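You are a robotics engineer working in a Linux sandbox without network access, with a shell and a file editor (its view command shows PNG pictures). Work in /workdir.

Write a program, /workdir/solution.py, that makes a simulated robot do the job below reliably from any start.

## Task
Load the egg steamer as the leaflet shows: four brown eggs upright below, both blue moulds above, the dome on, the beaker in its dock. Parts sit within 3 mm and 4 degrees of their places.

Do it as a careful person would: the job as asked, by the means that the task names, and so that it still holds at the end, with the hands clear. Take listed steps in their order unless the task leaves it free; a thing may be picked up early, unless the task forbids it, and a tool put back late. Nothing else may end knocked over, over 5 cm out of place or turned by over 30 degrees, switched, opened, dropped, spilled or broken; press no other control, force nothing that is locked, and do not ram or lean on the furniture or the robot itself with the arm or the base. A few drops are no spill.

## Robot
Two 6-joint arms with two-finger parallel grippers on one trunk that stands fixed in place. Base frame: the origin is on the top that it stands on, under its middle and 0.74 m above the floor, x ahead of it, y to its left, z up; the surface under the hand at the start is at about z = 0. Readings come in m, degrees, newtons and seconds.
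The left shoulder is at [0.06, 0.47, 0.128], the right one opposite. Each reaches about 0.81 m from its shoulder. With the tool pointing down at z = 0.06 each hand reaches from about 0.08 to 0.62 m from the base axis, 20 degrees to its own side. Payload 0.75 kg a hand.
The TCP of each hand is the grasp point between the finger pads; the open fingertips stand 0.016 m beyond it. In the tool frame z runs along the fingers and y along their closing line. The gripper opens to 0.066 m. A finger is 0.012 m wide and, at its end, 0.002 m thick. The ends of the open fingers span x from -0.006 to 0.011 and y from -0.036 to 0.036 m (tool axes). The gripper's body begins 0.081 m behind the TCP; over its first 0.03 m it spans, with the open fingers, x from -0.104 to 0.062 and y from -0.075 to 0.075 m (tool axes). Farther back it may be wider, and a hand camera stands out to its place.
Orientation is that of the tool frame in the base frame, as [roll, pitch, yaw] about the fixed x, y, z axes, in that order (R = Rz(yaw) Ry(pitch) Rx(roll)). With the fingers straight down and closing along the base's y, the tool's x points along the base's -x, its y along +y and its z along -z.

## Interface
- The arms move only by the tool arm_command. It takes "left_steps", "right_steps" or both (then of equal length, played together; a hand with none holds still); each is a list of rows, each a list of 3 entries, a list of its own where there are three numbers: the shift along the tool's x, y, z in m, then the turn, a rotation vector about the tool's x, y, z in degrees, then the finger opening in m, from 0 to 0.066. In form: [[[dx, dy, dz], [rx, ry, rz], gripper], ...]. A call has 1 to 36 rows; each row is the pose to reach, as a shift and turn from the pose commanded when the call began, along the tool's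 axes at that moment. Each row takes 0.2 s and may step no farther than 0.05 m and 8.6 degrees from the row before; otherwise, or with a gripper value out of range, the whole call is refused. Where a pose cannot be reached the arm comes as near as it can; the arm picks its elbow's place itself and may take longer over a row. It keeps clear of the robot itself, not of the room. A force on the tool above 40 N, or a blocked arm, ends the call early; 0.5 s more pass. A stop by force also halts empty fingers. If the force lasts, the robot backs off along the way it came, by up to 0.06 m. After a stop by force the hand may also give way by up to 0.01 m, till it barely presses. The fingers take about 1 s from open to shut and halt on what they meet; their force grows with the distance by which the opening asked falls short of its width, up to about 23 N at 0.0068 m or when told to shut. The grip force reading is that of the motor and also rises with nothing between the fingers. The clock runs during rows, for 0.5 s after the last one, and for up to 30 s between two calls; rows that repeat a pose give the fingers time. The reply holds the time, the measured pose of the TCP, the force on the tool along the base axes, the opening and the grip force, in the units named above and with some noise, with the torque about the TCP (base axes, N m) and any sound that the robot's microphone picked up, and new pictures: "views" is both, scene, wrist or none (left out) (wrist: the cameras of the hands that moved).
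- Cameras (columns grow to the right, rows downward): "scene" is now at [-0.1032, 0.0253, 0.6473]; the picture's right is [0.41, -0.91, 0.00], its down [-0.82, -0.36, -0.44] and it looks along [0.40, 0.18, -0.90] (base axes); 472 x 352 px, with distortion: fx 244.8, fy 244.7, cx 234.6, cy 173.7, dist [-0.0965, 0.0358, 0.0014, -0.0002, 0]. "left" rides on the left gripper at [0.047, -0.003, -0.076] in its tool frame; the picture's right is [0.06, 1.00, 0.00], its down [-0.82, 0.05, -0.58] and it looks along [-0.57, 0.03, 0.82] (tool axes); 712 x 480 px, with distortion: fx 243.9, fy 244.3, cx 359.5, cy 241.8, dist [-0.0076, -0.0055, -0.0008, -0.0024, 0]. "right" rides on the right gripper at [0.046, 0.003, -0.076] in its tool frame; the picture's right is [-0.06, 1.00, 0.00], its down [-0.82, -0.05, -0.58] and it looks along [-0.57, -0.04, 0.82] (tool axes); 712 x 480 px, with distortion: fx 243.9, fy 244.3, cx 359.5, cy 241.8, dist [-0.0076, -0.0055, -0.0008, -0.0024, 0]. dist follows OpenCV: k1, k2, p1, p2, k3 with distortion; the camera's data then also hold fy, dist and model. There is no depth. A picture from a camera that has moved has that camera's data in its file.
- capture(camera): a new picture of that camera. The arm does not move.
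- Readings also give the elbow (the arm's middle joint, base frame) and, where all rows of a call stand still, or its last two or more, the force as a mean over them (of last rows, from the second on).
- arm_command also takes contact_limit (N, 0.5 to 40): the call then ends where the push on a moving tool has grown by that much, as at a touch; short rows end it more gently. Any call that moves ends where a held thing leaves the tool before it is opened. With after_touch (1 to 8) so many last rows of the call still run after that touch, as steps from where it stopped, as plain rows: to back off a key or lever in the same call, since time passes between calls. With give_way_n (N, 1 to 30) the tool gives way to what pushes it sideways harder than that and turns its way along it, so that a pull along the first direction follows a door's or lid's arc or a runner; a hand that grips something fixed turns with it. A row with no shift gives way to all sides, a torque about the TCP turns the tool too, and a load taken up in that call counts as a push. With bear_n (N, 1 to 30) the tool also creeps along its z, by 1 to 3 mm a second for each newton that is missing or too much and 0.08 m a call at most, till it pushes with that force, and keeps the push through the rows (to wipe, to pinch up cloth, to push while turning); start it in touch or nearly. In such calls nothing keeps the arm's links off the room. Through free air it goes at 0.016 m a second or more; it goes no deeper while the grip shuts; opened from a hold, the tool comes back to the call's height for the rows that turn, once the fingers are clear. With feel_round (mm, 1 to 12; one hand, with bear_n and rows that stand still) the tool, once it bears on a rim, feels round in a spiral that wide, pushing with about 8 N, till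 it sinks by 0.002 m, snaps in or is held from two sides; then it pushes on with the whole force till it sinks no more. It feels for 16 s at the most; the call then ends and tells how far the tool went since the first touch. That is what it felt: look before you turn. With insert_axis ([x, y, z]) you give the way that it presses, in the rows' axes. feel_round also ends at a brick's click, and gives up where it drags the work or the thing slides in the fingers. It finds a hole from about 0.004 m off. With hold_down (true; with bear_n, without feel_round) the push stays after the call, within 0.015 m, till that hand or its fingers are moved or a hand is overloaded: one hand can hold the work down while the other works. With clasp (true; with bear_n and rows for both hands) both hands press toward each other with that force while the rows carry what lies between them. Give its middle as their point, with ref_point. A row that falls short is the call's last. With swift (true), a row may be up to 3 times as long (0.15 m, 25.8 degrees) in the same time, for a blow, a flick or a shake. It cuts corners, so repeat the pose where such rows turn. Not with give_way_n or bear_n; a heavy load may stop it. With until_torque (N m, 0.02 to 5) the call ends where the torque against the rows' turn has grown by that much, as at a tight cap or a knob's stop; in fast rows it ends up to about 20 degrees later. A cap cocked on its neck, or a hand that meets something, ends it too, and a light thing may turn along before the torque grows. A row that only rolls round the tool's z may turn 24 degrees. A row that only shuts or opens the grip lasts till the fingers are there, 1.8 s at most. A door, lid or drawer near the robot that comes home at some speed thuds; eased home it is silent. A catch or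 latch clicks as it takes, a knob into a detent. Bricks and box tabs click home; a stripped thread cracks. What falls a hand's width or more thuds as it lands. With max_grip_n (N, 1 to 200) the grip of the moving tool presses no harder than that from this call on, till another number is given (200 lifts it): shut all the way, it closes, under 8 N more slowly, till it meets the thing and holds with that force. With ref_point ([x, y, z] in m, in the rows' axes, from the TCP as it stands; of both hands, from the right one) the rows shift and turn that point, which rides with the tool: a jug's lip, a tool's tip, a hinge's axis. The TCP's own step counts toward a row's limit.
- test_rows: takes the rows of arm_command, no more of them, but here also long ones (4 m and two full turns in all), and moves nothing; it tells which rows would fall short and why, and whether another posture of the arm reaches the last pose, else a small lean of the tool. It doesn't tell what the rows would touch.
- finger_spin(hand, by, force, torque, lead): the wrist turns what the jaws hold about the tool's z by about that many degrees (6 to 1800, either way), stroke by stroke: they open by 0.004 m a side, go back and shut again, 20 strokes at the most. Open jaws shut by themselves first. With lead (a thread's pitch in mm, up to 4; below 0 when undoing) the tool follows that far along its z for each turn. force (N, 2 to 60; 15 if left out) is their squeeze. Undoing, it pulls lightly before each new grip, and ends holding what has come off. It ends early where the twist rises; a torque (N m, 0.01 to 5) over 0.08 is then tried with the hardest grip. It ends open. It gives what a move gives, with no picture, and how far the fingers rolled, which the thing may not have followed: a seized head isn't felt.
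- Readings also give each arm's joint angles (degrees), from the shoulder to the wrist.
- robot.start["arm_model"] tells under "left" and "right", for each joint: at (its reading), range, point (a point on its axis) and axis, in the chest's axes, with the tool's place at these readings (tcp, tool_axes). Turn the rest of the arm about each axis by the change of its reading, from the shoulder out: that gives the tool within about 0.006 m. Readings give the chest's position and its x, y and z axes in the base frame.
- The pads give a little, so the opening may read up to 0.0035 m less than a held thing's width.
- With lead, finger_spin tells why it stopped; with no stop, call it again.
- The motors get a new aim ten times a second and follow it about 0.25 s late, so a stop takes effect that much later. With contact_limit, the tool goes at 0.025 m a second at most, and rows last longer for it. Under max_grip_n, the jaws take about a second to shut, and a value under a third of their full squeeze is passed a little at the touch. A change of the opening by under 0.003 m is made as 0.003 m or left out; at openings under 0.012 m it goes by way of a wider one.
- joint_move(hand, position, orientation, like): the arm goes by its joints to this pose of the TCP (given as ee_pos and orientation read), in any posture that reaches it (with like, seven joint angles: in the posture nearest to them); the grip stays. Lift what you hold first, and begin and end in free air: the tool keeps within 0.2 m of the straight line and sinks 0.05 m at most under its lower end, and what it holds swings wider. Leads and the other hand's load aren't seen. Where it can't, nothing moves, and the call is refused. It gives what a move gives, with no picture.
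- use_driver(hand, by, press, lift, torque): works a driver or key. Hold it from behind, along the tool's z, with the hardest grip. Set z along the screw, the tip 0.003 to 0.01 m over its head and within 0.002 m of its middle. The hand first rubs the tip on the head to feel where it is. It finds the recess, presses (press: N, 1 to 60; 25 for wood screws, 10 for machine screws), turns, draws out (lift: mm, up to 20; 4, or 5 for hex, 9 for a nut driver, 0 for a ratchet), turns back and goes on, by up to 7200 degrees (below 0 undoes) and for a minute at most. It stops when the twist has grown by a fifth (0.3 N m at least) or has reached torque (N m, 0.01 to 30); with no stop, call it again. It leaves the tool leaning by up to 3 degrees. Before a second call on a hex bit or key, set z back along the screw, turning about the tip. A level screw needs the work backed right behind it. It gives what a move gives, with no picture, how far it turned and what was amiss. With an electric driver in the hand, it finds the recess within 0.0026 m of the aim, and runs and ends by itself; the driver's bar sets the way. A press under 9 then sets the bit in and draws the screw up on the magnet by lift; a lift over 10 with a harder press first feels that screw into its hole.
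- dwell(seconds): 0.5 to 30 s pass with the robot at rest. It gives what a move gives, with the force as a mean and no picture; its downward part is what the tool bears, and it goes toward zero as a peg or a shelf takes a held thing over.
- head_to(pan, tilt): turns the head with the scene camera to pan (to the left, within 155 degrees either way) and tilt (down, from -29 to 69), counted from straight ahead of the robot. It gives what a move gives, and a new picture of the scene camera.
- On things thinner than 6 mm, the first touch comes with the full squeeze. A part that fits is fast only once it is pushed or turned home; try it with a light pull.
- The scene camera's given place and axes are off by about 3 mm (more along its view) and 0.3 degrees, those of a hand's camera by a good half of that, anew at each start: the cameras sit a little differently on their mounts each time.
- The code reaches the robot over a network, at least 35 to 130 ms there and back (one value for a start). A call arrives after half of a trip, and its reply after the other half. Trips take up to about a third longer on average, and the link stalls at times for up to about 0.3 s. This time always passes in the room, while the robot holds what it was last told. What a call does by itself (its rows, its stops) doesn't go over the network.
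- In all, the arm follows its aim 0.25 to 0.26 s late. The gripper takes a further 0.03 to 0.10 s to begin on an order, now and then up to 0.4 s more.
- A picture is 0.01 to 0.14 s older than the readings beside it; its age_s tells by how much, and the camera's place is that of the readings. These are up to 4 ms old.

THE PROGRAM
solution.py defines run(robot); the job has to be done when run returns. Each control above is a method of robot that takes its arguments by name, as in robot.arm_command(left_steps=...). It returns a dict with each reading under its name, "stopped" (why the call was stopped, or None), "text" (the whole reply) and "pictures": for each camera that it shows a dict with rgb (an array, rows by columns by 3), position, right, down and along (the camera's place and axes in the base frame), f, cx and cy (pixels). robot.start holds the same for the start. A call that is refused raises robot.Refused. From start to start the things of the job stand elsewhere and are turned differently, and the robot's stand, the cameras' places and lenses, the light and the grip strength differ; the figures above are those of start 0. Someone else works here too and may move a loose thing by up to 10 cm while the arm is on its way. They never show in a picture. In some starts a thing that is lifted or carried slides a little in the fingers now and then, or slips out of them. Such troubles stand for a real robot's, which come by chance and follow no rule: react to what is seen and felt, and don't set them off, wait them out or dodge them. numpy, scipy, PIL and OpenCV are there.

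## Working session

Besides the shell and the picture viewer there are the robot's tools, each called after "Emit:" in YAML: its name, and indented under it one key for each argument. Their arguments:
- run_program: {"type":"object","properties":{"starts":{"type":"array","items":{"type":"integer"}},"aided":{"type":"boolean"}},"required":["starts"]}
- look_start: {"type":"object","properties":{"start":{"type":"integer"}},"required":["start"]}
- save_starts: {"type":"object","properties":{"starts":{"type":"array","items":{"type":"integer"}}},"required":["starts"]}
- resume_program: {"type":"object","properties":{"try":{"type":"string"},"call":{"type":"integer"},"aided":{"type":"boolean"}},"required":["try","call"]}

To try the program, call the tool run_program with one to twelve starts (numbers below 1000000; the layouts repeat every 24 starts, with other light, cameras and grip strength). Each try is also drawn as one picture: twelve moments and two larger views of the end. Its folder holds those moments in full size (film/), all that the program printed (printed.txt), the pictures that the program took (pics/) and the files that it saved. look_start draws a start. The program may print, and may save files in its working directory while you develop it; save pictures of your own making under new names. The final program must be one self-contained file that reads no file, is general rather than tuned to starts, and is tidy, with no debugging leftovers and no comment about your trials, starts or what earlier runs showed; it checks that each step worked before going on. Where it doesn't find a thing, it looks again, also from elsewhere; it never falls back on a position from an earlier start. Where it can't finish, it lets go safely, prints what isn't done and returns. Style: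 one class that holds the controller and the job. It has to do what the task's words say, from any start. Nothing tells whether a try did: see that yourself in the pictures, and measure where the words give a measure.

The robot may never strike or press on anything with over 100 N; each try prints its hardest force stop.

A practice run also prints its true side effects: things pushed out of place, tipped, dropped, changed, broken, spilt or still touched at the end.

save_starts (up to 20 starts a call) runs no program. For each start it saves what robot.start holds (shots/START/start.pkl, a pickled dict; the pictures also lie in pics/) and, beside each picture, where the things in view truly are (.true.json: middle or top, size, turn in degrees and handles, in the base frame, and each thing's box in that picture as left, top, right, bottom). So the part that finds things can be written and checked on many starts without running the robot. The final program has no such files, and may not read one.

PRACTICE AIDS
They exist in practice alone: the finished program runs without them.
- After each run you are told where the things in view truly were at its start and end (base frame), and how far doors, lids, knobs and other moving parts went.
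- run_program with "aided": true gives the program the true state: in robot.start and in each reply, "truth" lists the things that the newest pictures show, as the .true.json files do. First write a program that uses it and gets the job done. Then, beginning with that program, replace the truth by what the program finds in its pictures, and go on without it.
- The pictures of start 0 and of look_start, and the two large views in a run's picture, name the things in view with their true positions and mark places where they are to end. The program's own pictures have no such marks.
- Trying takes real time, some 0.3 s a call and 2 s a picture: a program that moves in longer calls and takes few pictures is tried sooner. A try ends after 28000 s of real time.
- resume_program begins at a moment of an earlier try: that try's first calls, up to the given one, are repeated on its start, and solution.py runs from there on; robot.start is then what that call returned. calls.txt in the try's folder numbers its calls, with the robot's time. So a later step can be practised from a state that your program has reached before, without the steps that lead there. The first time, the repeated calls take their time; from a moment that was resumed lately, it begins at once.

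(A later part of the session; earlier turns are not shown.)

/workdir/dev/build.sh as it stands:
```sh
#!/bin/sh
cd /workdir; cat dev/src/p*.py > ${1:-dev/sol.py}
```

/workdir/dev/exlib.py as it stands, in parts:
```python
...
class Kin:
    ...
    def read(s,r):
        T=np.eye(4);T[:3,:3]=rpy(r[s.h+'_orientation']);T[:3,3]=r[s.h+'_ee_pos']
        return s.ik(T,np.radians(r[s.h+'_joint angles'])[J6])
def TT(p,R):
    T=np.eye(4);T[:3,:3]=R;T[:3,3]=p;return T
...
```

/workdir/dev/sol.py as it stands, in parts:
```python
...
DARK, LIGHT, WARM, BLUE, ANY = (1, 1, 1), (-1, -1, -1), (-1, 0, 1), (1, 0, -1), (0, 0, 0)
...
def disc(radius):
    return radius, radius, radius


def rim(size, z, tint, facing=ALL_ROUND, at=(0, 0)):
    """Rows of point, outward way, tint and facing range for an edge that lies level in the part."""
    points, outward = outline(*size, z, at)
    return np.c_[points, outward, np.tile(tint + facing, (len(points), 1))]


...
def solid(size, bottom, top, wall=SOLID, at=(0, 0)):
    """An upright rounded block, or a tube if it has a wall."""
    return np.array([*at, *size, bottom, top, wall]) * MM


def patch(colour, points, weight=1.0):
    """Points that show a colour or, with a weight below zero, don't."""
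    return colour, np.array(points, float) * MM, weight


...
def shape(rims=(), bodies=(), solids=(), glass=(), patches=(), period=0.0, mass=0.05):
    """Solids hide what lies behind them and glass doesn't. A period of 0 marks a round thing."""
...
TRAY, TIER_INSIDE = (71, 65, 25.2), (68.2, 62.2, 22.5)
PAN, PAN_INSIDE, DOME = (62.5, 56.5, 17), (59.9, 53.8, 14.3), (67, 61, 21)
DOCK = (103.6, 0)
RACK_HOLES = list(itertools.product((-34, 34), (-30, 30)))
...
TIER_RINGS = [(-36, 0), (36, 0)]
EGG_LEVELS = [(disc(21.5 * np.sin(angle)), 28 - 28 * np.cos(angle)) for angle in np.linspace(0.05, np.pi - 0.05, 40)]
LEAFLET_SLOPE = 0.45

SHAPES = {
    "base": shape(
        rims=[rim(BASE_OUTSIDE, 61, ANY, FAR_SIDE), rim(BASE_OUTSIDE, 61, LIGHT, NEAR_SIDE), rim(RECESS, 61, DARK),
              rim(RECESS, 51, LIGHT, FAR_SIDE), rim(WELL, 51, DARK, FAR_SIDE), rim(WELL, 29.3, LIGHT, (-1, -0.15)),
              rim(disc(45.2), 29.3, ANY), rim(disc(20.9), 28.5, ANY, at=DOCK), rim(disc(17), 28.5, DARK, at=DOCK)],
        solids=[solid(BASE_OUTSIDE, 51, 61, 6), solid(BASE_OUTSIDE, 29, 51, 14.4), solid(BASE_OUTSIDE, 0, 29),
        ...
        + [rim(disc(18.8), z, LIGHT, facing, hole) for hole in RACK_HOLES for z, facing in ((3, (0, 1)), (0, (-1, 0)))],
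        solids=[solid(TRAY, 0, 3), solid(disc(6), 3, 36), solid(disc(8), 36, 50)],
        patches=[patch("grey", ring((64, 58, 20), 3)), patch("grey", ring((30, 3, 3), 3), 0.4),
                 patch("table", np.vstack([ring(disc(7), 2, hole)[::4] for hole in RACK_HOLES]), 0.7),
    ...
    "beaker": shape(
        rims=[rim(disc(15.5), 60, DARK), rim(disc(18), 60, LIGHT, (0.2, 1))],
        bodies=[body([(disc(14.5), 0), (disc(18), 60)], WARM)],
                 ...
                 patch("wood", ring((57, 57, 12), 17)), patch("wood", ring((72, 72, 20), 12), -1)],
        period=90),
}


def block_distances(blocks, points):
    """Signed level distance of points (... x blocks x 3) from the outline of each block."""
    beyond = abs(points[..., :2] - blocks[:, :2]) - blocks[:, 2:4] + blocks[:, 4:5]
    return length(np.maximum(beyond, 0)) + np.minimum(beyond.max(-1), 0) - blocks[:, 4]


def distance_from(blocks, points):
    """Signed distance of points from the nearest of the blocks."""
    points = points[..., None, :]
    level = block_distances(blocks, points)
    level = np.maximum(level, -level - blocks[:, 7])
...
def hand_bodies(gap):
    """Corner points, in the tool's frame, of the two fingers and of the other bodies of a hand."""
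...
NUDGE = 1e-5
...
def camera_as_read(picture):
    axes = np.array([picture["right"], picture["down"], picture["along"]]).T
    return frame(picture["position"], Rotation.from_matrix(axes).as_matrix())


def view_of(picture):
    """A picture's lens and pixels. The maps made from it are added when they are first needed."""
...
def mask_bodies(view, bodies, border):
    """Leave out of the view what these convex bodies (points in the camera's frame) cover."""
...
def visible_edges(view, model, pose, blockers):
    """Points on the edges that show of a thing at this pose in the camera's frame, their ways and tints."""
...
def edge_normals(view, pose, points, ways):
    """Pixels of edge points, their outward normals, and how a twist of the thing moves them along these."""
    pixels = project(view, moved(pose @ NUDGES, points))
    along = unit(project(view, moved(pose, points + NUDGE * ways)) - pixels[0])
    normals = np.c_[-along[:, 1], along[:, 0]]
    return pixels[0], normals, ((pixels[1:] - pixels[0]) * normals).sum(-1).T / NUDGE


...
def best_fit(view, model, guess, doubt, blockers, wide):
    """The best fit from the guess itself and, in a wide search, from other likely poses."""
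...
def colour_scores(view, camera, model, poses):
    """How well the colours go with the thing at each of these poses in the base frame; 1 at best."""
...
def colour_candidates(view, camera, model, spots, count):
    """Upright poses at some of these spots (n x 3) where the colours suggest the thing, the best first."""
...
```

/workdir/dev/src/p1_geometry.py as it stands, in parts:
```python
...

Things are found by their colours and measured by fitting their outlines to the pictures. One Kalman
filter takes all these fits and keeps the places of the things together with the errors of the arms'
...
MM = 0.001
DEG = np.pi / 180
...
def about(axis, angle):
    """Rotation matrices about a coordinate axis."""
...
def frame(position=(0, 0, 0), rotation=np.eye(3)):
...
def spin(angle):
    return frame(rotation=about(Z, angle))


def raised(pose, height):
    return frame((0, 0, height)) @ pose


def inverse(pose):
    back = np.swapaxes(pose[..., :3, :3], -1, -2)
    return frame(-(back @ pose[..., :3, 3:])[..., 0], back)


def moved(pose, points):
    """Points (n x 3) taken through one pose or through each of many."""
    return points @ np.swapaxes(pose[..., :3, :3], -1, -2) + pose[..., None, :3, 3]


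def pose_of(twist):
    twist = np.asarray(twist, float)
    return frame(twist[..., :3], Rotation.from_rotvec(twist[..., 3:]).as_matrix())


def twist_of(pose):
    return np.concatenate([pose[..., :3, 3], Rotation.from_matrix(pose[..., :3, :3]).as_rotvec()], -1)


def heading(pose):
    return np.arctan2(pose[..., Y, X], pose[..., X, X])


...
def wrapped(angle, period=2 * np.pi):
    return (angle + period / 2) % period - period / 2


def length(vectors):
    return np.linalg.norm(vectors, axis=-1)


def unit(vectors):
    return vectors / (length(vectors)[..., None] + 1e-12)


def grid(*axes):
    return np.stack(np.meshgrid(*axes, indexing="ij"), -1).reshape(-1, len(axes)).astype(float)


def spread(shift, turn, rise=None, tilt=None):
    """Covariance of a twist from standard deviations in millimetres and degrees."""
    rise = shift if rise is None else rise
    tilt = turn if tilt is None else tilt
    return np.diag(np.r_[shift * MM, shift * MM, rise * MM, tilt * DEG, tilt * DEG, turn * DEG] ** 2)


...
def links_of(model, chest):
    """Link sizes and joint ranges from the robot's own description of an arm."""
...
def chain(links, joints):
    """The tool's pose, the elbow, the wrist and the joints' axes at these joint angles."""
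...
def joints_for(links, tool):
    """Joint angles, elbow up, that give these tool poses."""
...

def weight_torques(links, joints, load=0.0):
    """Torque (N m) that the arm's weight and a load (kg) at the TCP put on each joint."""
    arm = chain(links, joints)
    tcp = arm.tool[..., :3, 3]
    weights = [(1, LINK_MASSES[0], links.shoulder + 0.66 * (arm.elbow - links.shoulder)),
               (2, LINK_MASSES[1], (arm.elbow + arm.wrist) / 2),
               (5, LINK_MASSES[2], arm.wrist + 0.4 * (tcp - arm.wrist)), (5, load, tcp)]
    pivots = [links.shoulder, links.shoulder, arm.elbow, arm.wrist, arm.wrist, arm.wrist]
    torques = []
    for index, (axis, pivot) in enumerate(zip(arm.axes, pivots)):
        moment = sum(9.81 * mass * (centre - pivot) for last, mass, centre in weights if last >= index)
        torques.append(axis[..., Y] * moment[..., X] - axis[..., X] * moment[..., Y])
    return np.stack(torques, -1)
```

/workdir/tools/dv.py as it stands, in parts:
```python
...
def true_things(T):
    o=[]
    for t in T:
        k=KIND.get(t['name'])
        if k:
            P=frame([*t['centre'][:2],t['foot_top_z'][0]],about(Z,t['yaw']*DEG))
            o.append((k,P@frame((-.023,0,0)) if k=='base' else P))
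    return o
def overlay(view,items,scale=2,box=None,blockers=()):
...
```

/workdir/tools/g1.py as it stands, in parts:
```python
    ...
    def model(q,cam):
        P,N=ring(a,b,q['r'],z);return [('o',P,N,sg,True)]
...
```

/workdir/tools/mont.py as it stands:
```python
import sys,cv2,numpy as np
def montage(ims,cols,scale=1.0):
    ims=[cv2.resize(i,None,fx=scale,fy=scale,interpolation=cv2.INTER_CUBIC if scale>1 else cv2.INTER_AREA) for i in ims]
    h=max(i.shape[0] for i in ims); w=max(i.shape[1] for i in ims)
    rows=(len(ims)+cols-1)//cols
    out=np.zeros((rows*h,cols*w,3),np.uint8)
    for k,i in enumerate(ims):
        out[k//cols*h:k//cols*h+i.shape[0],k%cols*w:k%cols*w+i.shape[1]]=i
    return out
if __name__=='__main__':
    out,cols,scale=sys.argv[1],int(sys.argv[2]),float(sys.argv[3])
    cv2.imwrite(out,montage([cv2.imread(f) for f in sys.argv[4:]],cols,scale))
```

View /workdir/v/a.png

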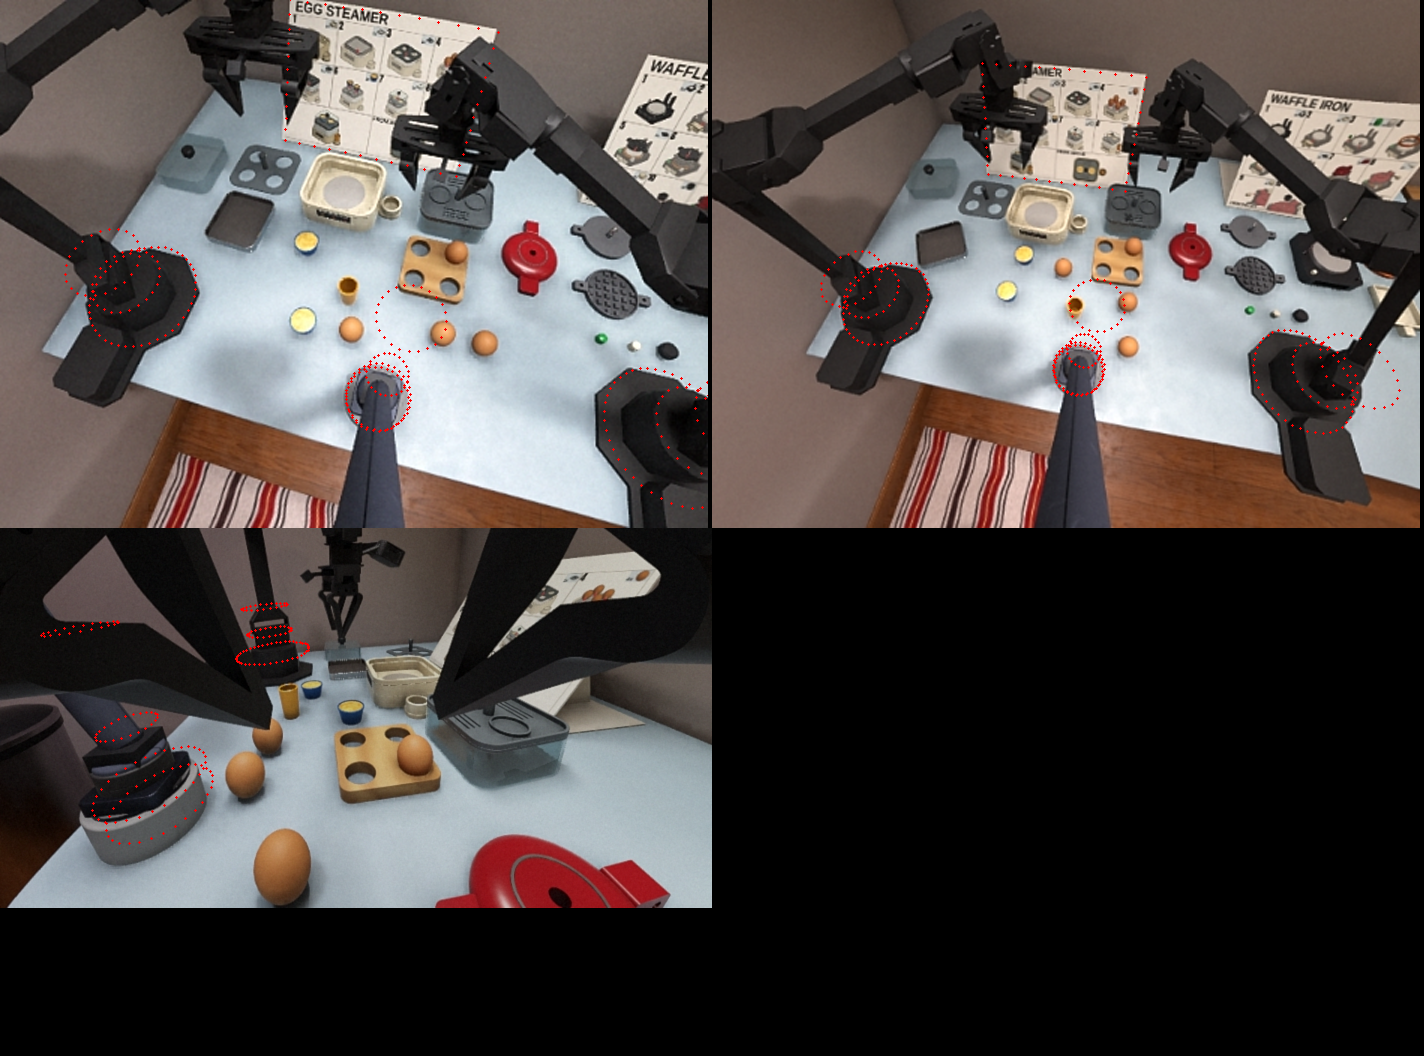

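```bash
cd /workdir; python - <<'E'
p='dev/src/p1_geometry.py';s=open(p).read()
s=s.replace('''def spread(shift''','''def adjoint(pose):
    """Takes twists from a pose's own frame to the frame that the pose is given in."""
    rotation = pose[:3, :3]
    return np.block([[rotation, np.cross(pose[:3, 3], rotation.T).T], [np.zeros((3, 3)), rotation]])


def seen_from(pose, covariance):
    """The covariance of a twist, taken into the frame of this pose."""
    change = adjoint(inverse(pose))
    return change @ covariance @ change.T


def spread(shift''')
s=s.replace('''def weight_torques''','''def pointing(yaw, pitch=0.0):
    """A hand pointing down; yaw turns its front from the base's x, pitch swings its fingers to the front."""
    return frame(rotation=about(Z, yaw) @ about(Y, np.pi - np.asarray(pitch)))


def weight_torques''')
open(p,'w').write(s)
p='dev/src/p2_shapes.py';s=open(p).read()
s=s.replace('''solids=[solid(TRAY, 0, 3), solid(disc(6), 3, 36), solid(disc(8), 36, 50)],
''','''solids=[solid(TRAY, -0.3, 0), solid(disc(6), 3, 36), solid(disc(8), 36, 50)],
        glass=[solid(TRAY, 0, 3)],
''')
s=s.replace("LEAFLET_SLOPE = 0.45\n","LEAFLET_SLOPE = 0.506\n")
s=s.replace("rim(disc(15.5), 60, DARK)","rim(disc(14.8), 60, DARK)")
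s=s.replace('''        period=90),
}
''','''        period=90),
    "leaflet": shape(
        bodies=[(np.array([(LEAFLET_SLOPE * z, y, z) for y, z in grid((-210, 210), (0, 265))]) * MM, ANY)],
        glass=[solid((80, 210, 1), 0, z + 24, at=(80 + LEAFLET_SLOPE * z, 0)) for z in range(0, 265, 24)],
        patches=[patch("cream", [(LEAFLET_SLOPE * z, y, z) for y, z in grid(range(-200, 201, 40), range(10, 260, 40))]),
                 patch("cream", [(LEAFLET_SLOPE * z, y, z) for y, z in grid((-228, 228), range(10, 260, 20))], -0.5),
                 patch("cream", grid([-15], range(-200, 201, 20), [0]), -0.5)],
        period=360),
}
MAST = np.array([solid(disc(53), 0, 40), solid(disc(42), 40, 85), solid(disc(32), 85, 200, at=(-10, 0)),
                 solid(disc(34), 200, 400, at=(-35, 0)), solid(disc(38), 400, 600, at=(-80, 0)),
                 solid(disc(90), 580, 800, at=(-130, 0))])
TURRET = np.array([solid(disc(104), 0, 25), solid(disc(68), 25, 165), solid((70, 50, 10), 0, 65, at=(-140, 0))])
''')
s=s.rstrip()+'''


def hand_points(gap):
    """Points on the hand's surface, and how much room each should have beyond that of the fingers."""
    left, right, *boxes = hand_bodies(gap)
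    shares = np.linspace(0, 1, 6, endpoint=False)[:, None, None]
    fingers = np.vstack([(finger[:-4] + shares * (finger[4:] - finger[:-4])).reshape(-1, 3) for finger in (left, right)])
    rest = np.vstack([grid(*(np.linspace(low, high, 2 + int((high - low) / 0.036)) for low, high in zip(box[0], box[-1])))
                      for box in boxes])
    return np.vstack([fingers, rest]), np.r_[np.zeros(len(fingers)), np.full(len(rest), 6 * MM)]


'''
open(p,'w').write(s)
E
cat > dev/src/p4_job.py <<'E'
# ---------------------------------------------------------------------------- the job's figures

# Errors of an arm: joint offsets, sag for each N m, the camera's mount; then their deviations.
OFFSET, SAG, MOUNT, ARM_ERRORS = slice(0, 6), slice(6, 12), slice(12, 18), 18
ARM_DOUBT = np.r_[np.array([1.2, 1.2, 1.2, 2, 2, 2, 0.01, 0.1, 0.15, 0.6, 0.6, 0.6]) * DEG,
                  np.full(3, 1.3 * MM), np.full(3, 0.2 * DEG)]
SCENE = slice(2 * ARM_ERRORS, 2 * ARM_ERRORS + 6)
SCENE_DOUBT = np.r_[3 * MM, 3 * MM, 5 * MM, np.full(3, 0.35 * DEG)]

REACH = 0.588
ROW_SHIFT, ROW_TURN = 0.035, 7 * DEG
WIDE_OPEN = 0.066
GOOD_MATCH, POOR_MATCH = 0.6, 0.4
TRIES = 7

COUNTS = {"base": 1, "leaflet": 1, "holder": 1, "tier": 1, "rack": 1, "pan": 1, "dome": 1, "mould": 2, "beaker": 1, "egg": 4}
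TABLE_SPOTS = grid(np.arange(-0.04, 0.68, 0.005), np.arange(-0.36, 0.80, 0.005), [0])


def grip(point, depth, width, slack, force, pitches):
    """Where a part is held, how far beyond the TCP, its width there, the opening's slack, and the squeeze (N)."""
    return Record(point=np.array(point) * MM, depth=depth * MM, width=width * MM, slack=slack * MM, force=force,
                  pitches=np.array(pitches) * DEG)


GRIPS = {
    "pan": grip((0, 0, 14), 11, 2.7, 16, 200, (0,)),
    "rack": grip((0, 0, 43), 5, 16, 20, 200, (0, 10, 20, 30, -10, -20)),
    "egg": grip((0, 0, 28), 7, 43, 19, 8, (0, 12, 24, 36, -12, -24)),
    "tier": grip((0, 0, 78), 4, 13, 20, 200, (0, 10, 20, 30, 40, -10)),
    "mould": grip((0, 0, 27), 6, 48, 17, 6, (0, 12, 24, 36, -12, -24)),
    "dome": grip((0, 0, 59), 7, 28, 20, 200, (0, 10, 20, 30, -10, -20)),
    "beaker": grip((0, 0, 50), 3, 35, 20, 8, (0, 15, 30, -15, -25, -35, -45)),
}


def step(kind, host, places, height, entry):
    """A part goes to one of these places on its host, and is guided for the last millimetres (entry)."""
    return Record(kind=kind, host=host, seats=frame([(x * MM, y * MM, height * MM) for x, y in places]), entry=entry * MM)


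STEPS = [step("pan", "base", [(0, 0)], 29.3, 22), step("rack", "base", [(0, 0)], 51, 10),
         step("egg", "rack", RACK_HOLES, -11.4, 8), step("tier", "base", [(0, 0)], 54, 7),
         step("mould", "tier", TIER_RINGS, 59, 5), step("dome", "tier", [(0, 0)], 59, 7),
         step("beaker", "base", [DOCK], 3, 26)]


# ---------------------------------------------------------------------------- controller and job

class SteamerLoader:
    """A step that goes wrong raises RuntimeError; the job then looks round and tries it afresh."""

    def __init__(self, robot):
        self.robot = robot
        self.errors = np.zeros(SCENE.stop)
        self.doubt = np.diag(np.r_[ARM_DOUBT, ARM_DOUBT, SCENE_DOUBT] ** 2)
        self.things = []
        self.arms = [self.new_arm(name, index) for index, name in enumerate(("left", "right"))]
        self.note(robot.start)
        for arm in self.arms:
            arm.aim = arm.read_pose
            arm.mount = inverse(arm.read_pose) @ camera_as_read(robot.start["pictures"][arm.name])

    def new_arm(self, name, index):
        links = links_of(self.robot.start["arm_model"][name], np.array(self.robot.start["chest position"]))
        return Record(name=name, links=links, slot=slice(index * ARM_ERRORS, (index + 1) * ARM_ERRORS), joints=None,
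                      held=None, opening=WIDE_OPEN, squeeze=200, lag_bias=np.zeros((2, 6)),
                      rest=frame(links.shoulder * [0, 1, 0] + (0.25, 0, 0.27)) @ pointing(0))

    # ------------------------------------------------------------------------ what is known

    def note(self, reply):
        """Take in the readings of a reply. The farther a joint turns, the less its old offset holds."""
        for arm in self.arms:
            if arm.name + "_ee_pos" in reply:
                rotation = Rotation.from_euler("xyz", reply[arm.name + "_orientation"], degrees=True).as_matrix()
                arm.read_pose = frame(reply[arm.name + "_ee_pos"], rotation)
                arm.gap = reply[arm.name + "_finger_gap"]
                joints = joints_for(arm.links, arm.read_pose)
                if arm.joints is not None:
                    index = np.arange(6) + arm.slot.start
                    self.doubt[index, index] += (0.1 * DEG) ** 2 * abs(joints - arm.joints)
                arm.joints = joints
        return reply

    def load(self, arm):
        return arm.held.model.mass if arm.held else 0.0

    def tool_pose(self, arm, joints=None, errors=None):
        """Where the tool truly is at these readings."""
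        joints = arm.joints if joints is None else joints
        errors = (self.errors if errors is None else errors)[..., arm.slot]
        torques = weight_torques(arm.links, joints, self.load(arm))
        return chain(arm.links, joints + errors[..., OFFSET] + errors[..., SAG] * torques).tool

    def readings_for(self, arm, poses):
        """The joint readings at which the tool truly has these poses."""
        aims = poses
        for _ in range(3):
            aims = aims @ inverse(self.tool_pose(arm, joints_for(arm.links, aims))) @ poses
        return joints_for(arm.links, aims)

    def camera_pose(self, view, errors=None):
        errors = self.errors if errors is None else errors
        if view.arm is None:
            return view.as_read @ pose_of(errors[..., SCENE])
        return self.tool_pose(view.arm, view.joints, errors) @ view.arm.mount @ pose_of(errors[..., view.arm.slot][..., MOUNT])

    def place_of(self, thing, errors=None):
        return self.tool_pose(thing.holder, errors=errors) @ thing.pose if thing.holder else thing.pose

    def of_kind(self, kind):
        return [thing for thing in self.things if thing.kind == kind and not thing.lost]

    def add_thing(self, kind):
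        slot = slice(len(self.doubt), len(self.doubt) + 6)
        self.doubt = np.pad(self.doubt, (0, 6))
        self.things.append(Record(kind=kind, model=SHAPES[kind], slot=slot, pose=np.eye(4), holder=None, seat=None, lost=True))

    def assume(self, thing, pose, doubt):
        """Forget what was known of a thing's pose and begin again from this one."""
        thing.pose, thing.lost = pose, False
        self.doubt[thing.slot] = self.doubt[:, thing.slot] = 0
        self.doubt[thing.slot, thing.slot] = doubt

    # ------------------------------------------------------------------------ looking

    def look(self, arm=None):
        """A new view from a hand's camera or the scene camera, with the robot's own bodies masked."""
        name = arm.name if arm else "scene"
        picture = self.note(self.robot.capture(camera=name))["pictures"][name]
        view = view_of(picture)
        view.arm, view.joints, view.as_read = arm, arm and arm.joints, camera_as_read(picture)
        into_camera = inverse(self.camera_pose(view))
        for other in self.arms:
            bodies = [moved(self.tool_pose(other), points) for points in hand_bodies(other.gap)]
            if other is arm:
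                bodies = bodies[:2]
            else:
                limbs = chain(other.links, other.joints)
                cube = grid((-0.03, 0.03), (-0.03, 0.03), (-0.03, 0.03))
                bodies += [np.vstack([limbs.elbow + cube, end + cube]) for end in (limbs.wrist, other.links.shoulder)]
            mask_bodies(view, [moved(into_camera, points) for points in bodies], 7 if arm else 2)
        return view

    def blockers(self, thing, pose, eye):
        """The other things that may stand between an eye and a thing at this pose."""
        found = []
        for other in self.things:
            if other is not thing and not other.lost and len(other.model.solids):
                place = self.place_of(other)
                sight, offset = eye - pose[:3, 3], place[:3, 3] - pose[:3, 3]
                aside = length(offset - np.clip(offset @ sight / (sight @ sight), 0, 1) * sight)
                if aside < thing.model.radius + other.model.radius + other.model.height:
                    found.append((inverse(place) @ pose, other.model.solids))
        return found

    def relation(self, view, thing):
        """A thing's pose in the camera's frame, and how it changes with all that the filter keeps."""
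        errors = self.errors + NUDGE * np.vstack([np.zeros(len(self.errors)), np.eye(len(self.errors))])
        poses = inverse(self.camera_pose(view, errors)) @ self.place_of(thing, errors)
        slopes = np.zeros((6, len(self.doubt)))
        slopes[:, :len(self.errors)] = twist_of(inverse(poses[0]) @ poses[1:]).T / NUDGE
        slopes[:, thing.slot] = np.eye(6)
        return poses[0], slopes

    def fit(self, view, thing, slack=0.0):
        """Fit a thing to a view, allowing for the filter's doubt and this much more."""
        guess, slopes = self.relation(view, thing)
        camera, place = self.camera_pose(view), self.place_of(thing)
        wobble = seen_from(frame((0, 0, -thing.model.height / 2)), spread(0.25, 0.2) if view.arm else spread(1.5, 1.5))
        doubt = slopes @ self.doubt @ slopes.T + wobble + slack
        sway = np.sqrt(np.trace(doubt[:3, :3]) + np.trace(doubt[3:, 3:]) * thing.model.radius ** 2)
        wide = sway * view.focal[0] / length(guess[:3, 3]) > 2.5
        fit = best_fit(view, thing.model, guess, doubt, self.blockers(thing, place, camera[:3, 3]), wide)
        if fit:
            fit.wobble, fit.slack = wobble, slack
        return fit

    def absorb(self, view, thing, fit):
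        """Update the filter with a fit."""
        self.doubt[thing.slot, thing.slot] += fit.slack
        noise = np.eye(len(fit.pulls)) + fit.slopes @ fit.wobble @ fit.slopes.T
        errors, poses = self.errors, [other.pose for other in self.things]
        change = np.zeros(len(self.doubt))
        for _ in range(2):
            guess, slopes = self.relation(view, thing)
            slopes = fit.slopes @ slopes
            surprise = fit.pulls - fit.slopes @ twist_of(inverse(fit.pose) @ guess) + slopes @ change
            gain = np.linalg.solve(slopes @ self.doubt @ slopes.T + noise, slopes @ self.doubt).T
            change = gain @ surprise
            self.errors = errors + change[:len(errors)]
            for other, pose in zip(self.things, poses):
                other.pose = pose @ pose_of(change[other.slot])
        kept = np.eye(len(self.doubt)) - gain @ slopes
        self.doubt = kept @ self.doubt @ kept.T + gain @ noise @ gain.T

    def measure(self, view, thing, slack=None):
        """True if the thing shows where it was expected or within the slack, False if not, None if it is hidden."""
        fit = self.fit(view, thing)
        if fit is None or fit.count < 20:
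            return None
        if slack is not None and (fit.match < GOOD_MATCH or fit.strain > 12):
            wider = self.fit(view, thing, slack)
            if wider and wider.count >= 20 and wider.match - 0.004 * wider.strain > fit.match - 0.004 * fit.strain + 0.08:
                fit = wider
        if fit.match < POOR_MATCH or fit.strain > 30:
            return False
        self.absorb(view, thing, fit)
        return True

    def slack_of(self, thing):
        """How a thing may have shifted since it was last seen: in the fingers, or on what it stands on."""
        if thing.holder:
            return seen_from(thing.pose, np.diag(np.r_[4 * MM, 1 * MM, 5 * MM, 3 * DEG, 8 * DEG, 3 * DEG] ** 2))
        upright = frame(thing.pose[:3, 3])
        return seen_from(inverse(upright) @ thing.pose, spread(8, 7, 0.01, 0.01))

    def study(self, arm, *subjects):
        """Look with a hand's camera and measure the subjects and the large things near by. Tells how each subject did."""
        view = self.look(arm)
        eye = self.camera_pose(view)[:3, 3]
        near = [thing for thing in self.things if not thing.lost and thing.kind in ("base", "tier", "rack")
                and length(self.place_of(thing)[:3, 3] - eye) < 0.35]
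        results = {}
        for thing in near + list(subjects):
            if id(thing) not in results:
                wanted = any(thing is subject for subject in subjects)
                results[id(thing)] = self.measure(view, thing, self.slack_of(thing) if wanted else None)
        return [results[id(subject)] for subject in subjects]

    def search(self, view, thing):
        """Look for a thing all over the table."""
        camera = self.camera_pose(view)
        spots = TABLE_SPOTS
        for other in self.things:
            if not other.lost and not other.holder and (other.kind, thing.kind) != ("holder", "egg"):
                spots = spots[distance_from(other.model.blocks, moved(inverse(other.pose), spots + (0, 0, 0.002))) > 0.012]
        best, doubt = (0.0, None, None), spread(5, 6 if thing.model.period else 0.1, 0.1, 0.1)
        for pose in colour_candidates(view, camera, thing.model, spots, 6):
            self.assume(thing, pose, doubt)
            fit = self.fit(view, thing)
            if fit and fit.count >= 20:
                score = fit.match * colour_scores(view, camera, thing.model, camera @ fit.pose)
                best = max(best, (score, pose, fit), key=lambda entry: entry[0])
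        score, pose, fit = best
        thing.lost = score < 0.15
        if not thing.lost:
            self.assume(thing, pose, doubt)
            self.absorb(view, thing, fit)
        return not thing.lost

    def review(self, view):
        """Check the known things against a view, and search it for those that are lost."""
        for thing in self.things:
            if not thing.lost and not thing.holder and thing.seat is None:
                thing.lost = self.measure(view, thing) is False
        for thing in self.things:
            if thing.lost:
                self.search(view, thing)

    # ------------------------------------------------------------------------ room to move

    def reachable(self, arm, poses):
        joints = joints_for(arm.links, poses)
        span = length(poses[..., :3, 3] - arm.links.hand * poses[..., :3, Z] - arm.links.shoulder)
        within = (joints > arm.links.limits[:, 0] + 7 * DEG) & (joints < arm.links.limits[:, 1] - 7 * DEG)
        return within.all(-1) & (span < REACH + MM) & (joints[..., 4] > 14 * DEG) & (abs(joints[..., 3]) < 100 * DEG)

    def clearance(self, arm, poses, gap, apart=(), cargo=False):
        """The least room round the hand, the arm and, with cargo, the held thing at each of these tool poses."""
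        points, extra = hand_points(gap)
        if cargo and arm.held:
            skin = moved(arm.held.pose, arm.held.model.skin)
            points, extra = np.vstack([points, skin]), np.r_[extra, np.zeros(len(skin))]
        limbs = chain(arm.links, joints_for(arm.links, poses))
        forearm = limbs.wrist[:, None] + np.linspace(0, 1, 9)[:, None] * (limbs.elbow - limbs.wrist)[:, None]
        points, extra = np.concatenate([moved(poses, points), forearm], 1), np.r_[extra, np.full(9, 0.04)]
        obstacles = [(np.eye(4), MAST)] + [(frame(other.links.shoulder * [1, 1, 0]), TURRET) for other in self.arms]
        obstacles += [(thing.pose, thing.model.blocks) for thing in self.things
                      if not thing.lost and not thing.holder and not any(thing is other for other in apart)]
        obstacles += [(self.tool_pose(other), solid((105, 80, 40), -240, 16)[None]) for other in self.arms if other is not arm]
        room = np.minimum(points[..., Z], 0.05 + extra)
        for pose, blocks in obstacles:
            local = moved(inverse(pose), points)
            low = np.r_[(blocks[:, :2] - blocks[:, 2:4]).min(0), blocks[:, 5].min()] - 0.09
            high = np.r_[(blocks[:, :2] + blocks[:, 2:4]).max(0), blocks[:, 6].max()] + 0.09
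            near = (length(np.maximum(np.maximum(low - local, local - high) + 0.09, 0)) < room)
            room[near] = np.minimum(room[near], distance_from(blocks, local[near]))
        return (room - extra).min(-1)

    def effort(self, arm, poses, gap, apart=(), rise=0.03):
        """How awkward it is to work at each of these tool poses and to come down to it; infinite if it can't be done."""
        flat = poses.reshape(-1, 4, 4)
        efforts = np.full(len(flat), np.inf)
        able = self.reachable(arm, flat) & self.reachable(arm, raised(flat, rise)) & (flat[:, Z, Z] < -0.45)
        if able.any():
            room = np.minimum(self.clearance(arm, flat[able], gap, apart), self.clearance(arm, raised(flat[able], rise), gap, apart))
            joints = joints_for(arm.links, flat[able])
            span = length(chain(arm.links, joints).wrist - arm.links.shoulder)
            efforts[able] = (np.where(room > 1.5 * MM, 2 * np.maximum(1 - room / 0.012, 0) ** 2, np.inf)
                             + np.maximum(span - 0.54, 0) / 0.04 + np.maximum(30 * DEG - joints[:, 4], 0) / (15 * DEG)
                             + 0.15 * joints[:, 5] ** 2 + 0.5 * joints[:, 3] ** 2)
        return efforts.reshape(poses.shape[:-2])

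    def paths(self, arm, start, goal):
        """Ways from one tool pose to another: up, across and down, the lowest and most direct first."""
        hub = arm.links.shoulder[:2] * [0, 0.55] + (0.3, 0)
        swing = heading(goal @ inverse(start))
        rest = twist_of(inverse(spin(swing) @ start) @ goal) * [0, 0, 0, 1, 1, 1]
        for extra, vias, turn in itertools.product((0, 0.02, 0.04, 0.07, 0.11, 0.16), ([], [hub]),
                                                   (swing, swing - np.sign(swing) * 2 * np.pi)):
            height = max(start[Z, 3], goal[Z, 3]) + extra
            corners = np.array([start[:2, 3], *vias, goal[:2, 3]])
            run = np.r_[0, np.cumsum(length(np.diff(corners, axis=0)) + 1e-6)]
            shares = np.linspace(0, 1, 2 + int(max(run[-1] / 0.015, abs(turn) / (6 * DEG), length(rest) / (6 * DEG))))
            across = spin(turn * shares) @ start @ pose_of(shares[:, None] * rest)
            across[:, :3, 3] = np.c_[np.interp(shares * run[-1], run, corners[:, X]),
                                     np.interp(shares * run[-1], run, corners[:, Y]), 0 * shares + height]
            up, down = (frame([(0, 0, z) for z in np.linspace(0, height - end[Z, 3], 2 + int((height - end[Z, 3]) / 0.015))]) @ end
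                        for end in (start, goal))
            path = np.concatenate([up, across, down[::-1]])
            wrist = path[:, :3, 3] - arm.links.hand * path[:, :3, Z] - arm.links.shoulder
            allowed = np.sqrt(np.maximum(REACH ** 2 - wrist[:, Z] ** 2, 0))
            path[:, :2, 3] -= unit(wrist[:, :2]) * np.maximum(length(wrist[:, :2]) - allowed, 0)[:, None]
            yield path

    def route(self, arm, goal):
        """A path to the goal with room all the way."""
        start = self.tool_pose(arm)
        gap = max(arm.gap, arm.opening)
        ends = self.clearance(arm, np.stack([start, goal]), gap, cargo=True)
        best = -2 * MM, None
        for path in self.paths(arm, start, goal):
            joints = joints_for(arm.links, path)
            margins = np.minimum(joints - arm.links.limits[:, 0], arm.links.limits[:, 1] - joints)
            if margins.min() < 2 * DEG or abs(np.diff(joints, axis=0)).max() > 35 * DEG:
                continue
            from_ends = length(path[:, None, :3, 3] - [start[:3, 3], goal[:3, 3]])
            wanted = np.minimum((ends - 2 * MM + 0.25 * np.maximum(from_ends - 0.02, 0)).min(1), 0.02)
            shortfall = (self.clearance(arm, path, gap, cargo=True) - wanted).min()
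            if shortfall > 0:
                return path
            best = max(best, (shortfall + 6 * MM, path), key=lambda entry: entry[0])
        if best[1] is None:
            raise RuntimeError(f"no clear way for the {arm.name} hand")
        return best[1]

    # ------------------------------------------------------------------------ moving

    def lag_band(self, arm, joints):
        """The least and the most by which the joints' aims differ from their readings, through weight and friction."""
        torques = weight_torques(arm.links, joints, self.load(arm))
        middle = -torques * np.array([0, 0.12, 0.075, 0.3, 0.3, 0.3]) * DEG
        half = (np.array([0.18, 0.33, 0.22, 0.2, 0.2, 0.2]) + 0.042 * abs(torques)) * DEG
        return middle - half + arm.lag_bias[0], middle + half + arm.lag_bias[1]

    def command(self, arm, aims):
        """Send these commanded tool poses as rows."""
        for first in range(0, len(aims), 36):
            part = np.array(aims[first:first + 36])
            rows = [[list(twist[:3]), list(twist[3:] / DEG), arm.opening] for twist in twist_of(inverse(arm.aim) @ part).tolist()
                    for twist in [np.array(twist)]]
            reply = self.note(self.robot.arm_command(**{arm.name + "_steps": rows}, views="none", max_grip_n=arm.squeeze))
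            arm.aim = part[-1]
            if reply["stopped"]:
                arm.aim = arm.read_pose
                raise RuntimeError(f"the {arm.name} arm was stopped: {reply['stopped']}")

    def follow(self, arm, path, pace=ROW_SHIFT, free=True):
        """Lead the tool along true poses, aiming ahead of the joints by their lag. In free air, learn that lag."""
        joints = np.vstack([arm.joints, self.readings_for(arm, np.array(path))])
        tools = chain(arm.links, joints).tool
        steps = twist_of(inverse(tools[:-1]) @ tools[1:])
        run = np.r_[0, np.cumsum(np.maximum(length(steps[:, :3]) / pace, length(steps[:, 3:]) / ROW_TURN) + 1e-6)]
        shares = np.linspace(0, 1, 2 + int(1.25 * run[-1]))[1:]
        shares -= 0.2 * np.sin(2 * np.pi * shares) / (2 * np.pi)
        joints = np.stack([np.interp(shares * run[-1], run, column) for column in joints.T], -1)
        low, high = self.lag_band(arm, arm.joints)
        side = np.clip((joints_for(arm.links, arm.aim) - arm.joints - low) / (high - low), 0, 1)
        aims = [arm.aim]
        for before, here, low, high in zip(np.vstack([arm.joints, joints]), joints, *self.lag_band(arm, joints)):
            side = np.clip(side + (here - before) / (0.15 * DEG), 0, 1)
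            aim = chain(arm.links, here + low + side * (high - low)).tool
            twist = twist_of(inverse(aims[-1]) @ aim)
            count = 1 + int(max(length(twist[:3]) / 0.048, length(twist[3:]) / (8.3 * DEG)))
            aims += list(aims[-1] @ pose_of(np.arange(1, count + 1)[:, None] / count * twist))
        self.command(arm, aims[1:] + aims[-1:])
        if free:
            miss = np.clip(joints[-1] - arm.joints, -0.6 * DEG, 0.6 * DEG)
            arm.lag_bias += 0.3 * miss * np.stack([side == 0, side == 1])

    def travel(self, arm, goal):
        self.follow(arm, self.route(arm, goal))

    def glide(self, arm, goal, pace=0.012, free=True):
        """Go straight to a pose near by."""
        start = self.tool_pose(arm)
        twist = twist_of(inverse(start) @ goal)
        self.follow(arm, start @ pose_of(np.linspace(0, 1, 2 + int(length(twist[:3]) / 0.01))[1:, None] * twist), pace, free)

    def settle(self, arm, goal, tolerance, point=np.eye(4)):
        """Go to a pose near by, and correct till a point that rides with the tool is within the tolerance sideways."""
        for _ in range(5):
            self.glide(arm, goal)
            miss = twist_of(inverse(goal @ point) @ self.tool_pose(arm) @ point)
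            shift = (goal @ point)[:3, :3] @ miss[:3]
            if length(shift[:2]) < tolerance and abs(shift[Z]) < 2 * tolerance and length(miss[3:]) < tolerance / 0.07:
                return

    def set_fingers(self, arm, opening, squeeze=200):
        arm.opening, arm.squeeze = float(min(opening, WIDE_OPEN)), squeeze
        self.command(arm, [arm.aim] * 3)

    def park(self, arm):
        if length(self.tool_pose(arm)[:3, 3] - arm.rest[:3, 3]) > 0.05:
            self.travel(arm, arm.rest)

E
cat > dev/src/p5_job.py <<'E'
    # ------------------------------------------------------------------------ choosing

    def grasps(self, kind):
        """Tool poses in a part's frame from which it can be held, by pitch and by yaw."""
        hold = GRIPS[kind]
        if kind == "pan":
            walls = [frame(about(Z, side * np.pi / 2) @ (0, (PAN[1 - side % 2] * MM - hold.width / 2), hold.point[Z]))
                     @ pointing(side * np.pi / 2 + flip) for side in range(4) for flip in (0, np.pi)]
            return np.array([walls]) @ frame((0, 0, -hold.depth))
        yaws = np.arange(0, 360, 15) * DEG
        return frame(hold.point) @ pointing(yaws, hold.pitches[:, None]) @ frame((0, 0, -hold.depth))

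    def free_seats(self, task):
        """The seats of a step that are still empty, as (index, pose)."""
        host = self.of_kind(task.host)
        if not host:
            raise RuntimeError(f"the {task.host} isn't found")
        taken = [thing.seat for thing in self.of_kind(task.kind)]
        return [(index, host[0].pose @ seat) for index, seat in enumerate(task.seats) if index not in taken]

    def best_grasp(self, arm, thing, seats):
        """The effort of the easiest way for this hand to take a thing to one of the seats, and its grasp."""
        hold, grasps = GRIPS[thing.kind], self.grasps(thing.kind)
        picks = thing.pose @ grasps
        taking = self.effort(arm, picks, hold.width + hold.slack, [thing]) + np.where(abs(picks[..., Z, Y]) < 0.25, 0, np.inf)
        turns = spin(np.array([0, np.pi] if thing.model.period else [0]))
        places = (np.array(seats)[:, None] @ turns).reshape(-1, 1, 1, 4, 4) @ grasps
        placing = self.effort(arm, raised(places, self.drop(thing.kind)), hold.width + hold.slack / 3, [thing]).min(0)
        total = taking + (placing if thing.model.period else placing.min(1, keepdims=True)) + 2.5 * hold.pitches[:, None] ** 2
        best = np.unravel_index(total.argmin(), total.shape)
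        return total[best], grasps[best]

    def drop(self, kind):
        """The pan's outer finger stays above the ledge, so the pan is let go a little above its seat."""
        return 15 * MM if kind == "pan" else 0.0

    def vantage(self, arm, thing, view, near):
        """A pose about the one given from which the hand's camera sees the thing well."""
        shifts = grid((-0.1, -0.05, 0, 0.05, 0.1), (-0.1, -0.05, 0, 0.05, 0.1), (0.03, 0.06, 0.1))
        poses = frame(shifts) @ near
        able = self.reachable(arm, poses)
        able[able] = self.clearance(arm, poses[able], arm.opening, cargo=True) > 0.012
        best = -np.inf, None
        for pose, shift in zip(poses[able], shifts[able]):
            camera = pose @ arm.mount
            blockers = [(inverse(pose @ other.pose if other is arm.held else self.place_of(other)) @ thing.pose, other.model.solids)
                        for other in self.things if other is not thing and not other.lost and len(other.model.solids)
                        and (other is arm.held or length(self.place_of(other)[:2, 3] - thing.pose[:2, 3]) < 0.15)]
            relative = inverse(camera) @ thing.pose
            points, ways, _ = visible_edges(view, thing.model, relative, blockers)
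            if len(points) >= 20:
                slopes = edge_normals(view, relative, points, ways)[2] * np.repeat([MM, DEG], 3)
                score = np.linalg.slogdet(slopes.T @ slopes + np.eye(6))[1] - 12 * length(shift)
                best = max(best, (score, pose), key=lambda entry: entry[0])
        if best[1] is None:
            raise RuntimeError(f"no place to see the {thing.kind} from")
        return best[1]

    def blank_view(self, arm):
        """What a hand's camera would have in sight, for choosing where to look from."""
        view = view_of(self.robot.start["pictures"][arm.name])
        mask_bodies(view, [moved(inverse(arm.mount), points) for points in hand_bodies(arm.opening or arm.gap)[:2]], 12)
        return view

    # ------------------------------------------------------------------------ taking and putting

    def inspect(self, arm, thing, near):
        """Go where the hand's camera sees a thing well, and measure it."""
        self.travel(arm, self.vantage(arm, thing, self.blank_view(arm), near))
        seen, *_ = self.study(arm, thing, *filter(None, [arm.held]))
        if not seen:
            thing.lost = True
            raise RuntimeError(f"the {thing.kind} isn't where it was")

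    def take(self, arm, thing, grasp):
        hold = GRIPS[thing.kind]
        arm.opening, arm.squeeze = min(hold.width + hold.slack, WIDE_OPEN), 200
        self.inspect(arm, thing, thing.pose @ grasp)
        self.travel(arm, raised(thing.pose @ grasp, 0.035))
        if self.study(arm, thing) == [False]:
            thing.lost = True
            raise RuntimeError(f"the {thing.kind} was moved")
        self.settle(arm, thing.pose @ grasp, 1.2 * MM)
        self.set_fingers(arm, 0, hold.force)
        if abs(arm.gap - hold.width + MM) > max(2.2 * MM, 0.12 * hold.width):
            raise RuntimeError(f"the fingers shut to {arm.gap:.4f} m on the {thing.kind}")
        pose = inverse(self.tool_pose(arm)) @ thing.pose
        pose[Y, 3] -= (pose @ grasp)[Y, 3]
        thing.holder, thing.seat, arm.held = arm, None, thing
        self.assume(thing, pose, seen_from(pose, spread(1.5, 2)))
        self.glide(arm, raised(self.tool_pose(arm), 0.03))
        self.check_hold(arm)

    def check_hold(self, arm, *others):
        thing = arm.held
        self.doubt[thing.slot, thing.slot] += seen_from(thing.pose, spread(0.7, 1))
        if arm.gap < 0.4 * GRIPS[thing.kind].width or self.study(arm, thing, *others)[0] is False:
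            raise RuntimeError(f"the {thing.kind} isn't in the fingers as it was")

    def put(self, arm, task):
        thing, host = arm.held, self.of_kind(task.host)[0]
        hold, drop = GRIPS[thing.kind], self.drop(thing.kind)
        turns = spin(np.array([0, np.pi]) if thing.model.period else np.arange(0, 360, 10) * DEG)
        indices, seats = zip(*self.free_seats(task))
        tools = raised(np.array(seats)[:, None] @ turns @ inverse(thing.pose), drop)
        efforts = self.effort(arm, tools, hold.width + hold.slack / 3)
        choice, turn = np.unravel_index(efforts.argmin(), efforts.shape)
        if np.isinf(efforts.min()):
            raise RuntimeError(f"the {thing.kind} can't be put in as it is held")
        seat = task.seats[indices[choice]] @ turns[turn]

        def tool_at(height):
            target = host.pose @ seat
            if not thing.model.period:
                target = target @ spin(heading(inverse(target) @ tools[choice, turn] @ thing.pose))
            return raised(target @ inverse(thing.pose), height)

        self.inspect(arm, host, tool_at(task.entry))
        self.travel(arm, tool_at(task.entry + 0.02))
        self.check_hold(arm, host)
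        self.settle(arm, tool_at(task.entry + 3 * MM), 0.7 * MM, thing.pose)
        self.glide(arm, tool_at(drop - 1.5 * MM), 0.004, free=False)
        self.check_hold(arm, host)
        print("before release", np.round(twist_of(inverse(host.pose @ seat) @ self.place_of(thing)) / np.repeat([MM, DEG], 3), 1))
        self.set_fingers(arm, hold.width + max(hold.slack / 3, 0.0125 - hold.width))
        pose = raised(self.place_of(thing), -drop)
        thing.holder, thing.seat, arm.held = None, indices[choice], None
        self.assume(thing, pose, seen_from(frame((0, 0, -thing.model.height / 2)), spread(1.5, 2)))
        self.glide(arm, raised(self.tool_pose(arm), 0.04), free=False)
        arm.opening = WIDE_OPEN
        self.inspect(arm, thing, self.tool_pose(arm) @ frame((0, 0, 0.03)))
        print("after release", np.round(twist_of(inverse(host.pose @ seat) @ self.place_of(thing)) / np.repeat([MM, DEG], 3), 1))

    # ------------------------------------------------------------------------ the job

    def survey(self):
        for arm in reversed(self.arms):
            self.follow(arm, self.route(arm, raised(self.tool_pose(arm), max(0.27 - self.tool_pose(arm)[Z, 3], 0.001))))
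            self.park(arm)
        for kind, count in COUNTS.items():
            for _ in range(count):
                self.add_thing(kind)
        self.review(self.look())

    def calibrate(self, arm, thing):
        for yaw, pitch in ((0, 0), (-80, -15), (40, -15)):
            bearing = np.arctan2(*(thing.pose[:2, 3] - arm.links.shoulder[:2])[::-1])
            self.inspect(arm, thing, frame(thing.pose[:3, 3] + (0, 0, 0.1)) @ pointing(bearing + yaw * DEG, pitch * DEG))

    def work_on(self, task):
        seats = [pose for _, pose in self.free_seats(task)]
        options = [(*self.best_grasp(arm, thing, seats), arm, thing) for arm in self.arms[:1]
                   for thing in self.of_kind(task.kind) if thing.seat is None]
        effort, grasp, arm, thing = min(options, key=lambda option: option[0])
        if np.isinf(effort):
            raise RuntimeError(f"no way to take the {task.kind}")
        self.take(arm, thing, grasp)
        self.put(arm, task)

    def run(self):
        self.survey()
        self.calibrate(self.arms[0], self.of_kind("base")[0])
        for task in STEPS:
            for _ in task.seats:
                self.work_on(task)
        self.park(self.arms[0])


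def run(robot):
    SteamerLoader(robot).run()
E
dev/build.sh; cat > tools/t2.py <<'E'
from dv import *
import sol
class Fake:
    def __init__(s,st): s.start=pickle.load(open(f'shots/{st}/start.pkl','rb'))
    def capture(s,camera): return s.start
ims=[]
for st in map(int,sys.argv[1:]) if len(sys.argv)>1 else range(28):
    j=SteamerLoader(Fake(st));TT=true_things(json.load(open(f'shots/{st}/pics/000_scene.true.json'))['things'])
    for kind,c in COUNTS.items():
        for _ in range(c): j.add_thing(kind)
    t=time.time();v=j.look();j.review(v);o=[]
    for th in j.things:
        if th.lost: o.append(f'{th.kind}:LOST');continue
        f=j.fit(v,th);c=colour_scores(v,j.camera_pose(v),th.model,th.pose)
        Ps=[P for k,P in TT if k==th.kind];e=''
        if Ps:
            P=min(Ps,key=lambda P:length(P[:2,3]-th.pose[:2,3]));d=length(P[:2,3]-th.pose[:2,3])*1e3;a=wrapped(heading(P)-heading(th.pose),th.model.period)/DEG if th.model.period else 0
            e=f'{d:.0f}'+(f'/{a:.0f}' if th.model.period else '')+('!!!' if d>10 or abs(a)>8 else '')
        o.append(f'{th.kind[:3]} {f.match*10 if f else -1:.0f}{c*10:.0f} {e}')
    print(st,f'{time.time()-t:.1f}s',' | '.join(o))
    if len(sys.argv)>1: ims.append(overlay(v,[(th.kind,inverse(j.camera_pose(v))@th.pose) for th in j.things if not th.lost],3,(60,0,400,260)))
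if ims: cv2.imwrite('v/a.png',montage(ims,2))
E
python tools/t2.py
```

```text
Traceback (most recent call last):
  File "/workdir/tools/t2.py", line 11, in <module>
    t=time.time();v=j.look();j.review(v);o=[]
                             ~~~~~~~~^^^
  File "/workdir/dev/sol.py", line 915, in review
    self.search(view, thing)
    ~~~~~~~~~~~^^^^^^^^^^^^^
  File "/workdir/dev/sol.py", line 897, in search
    fit = self.fit(view, thing)
  File "/workdir/dev/sol.py", line 830, in fit
    fit = best_fit(view, thing.model, guess, doubt, self.blockers(thing, place, camera[:3, 3]), wide)
  File "/workdir/dev/sol.py", line 605, in best_fit
    starts = [guess] + (likely_poses(view, model, guess, doubt, blockers) if wide else [])
                        ~~~~~~~~~~~~^^^^^^^^^^^^^^^^^^^^^^^^^^^^^^^^^^^^^
  File "/workdir/dev/sol.py", line 570, in likely_poses
    points, ways, _ = visible_edges(view, model, guess, blockers)
                      ~~~~~~~~~~~~~^^^^^^^^^^^^^^^^^^^^^^^^^^^^^^
  File "/workdir/dev/sol.py", line 483, in visible_edges
    rims = rims[~hidden_by(model.solids, rims[:, :3], eye, -0.5 * MM)]
                 ~~~~~~~~~^^^^^^^^^^^^^^^^^^^^^^^^^^^^^^^^^^^^^^^^^^^
  File "/workdir/dev/sol.py", line 373, in hidden_by
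    ends = np.stack([blocks[:, 5] - points[..., Z], blocks[:, 6] - points[..., Z]]) / climb
                     ~~~~~~^^^^^^
IndexError: too many indices for array: array is 1-dimensional, but 2 were indexed
```

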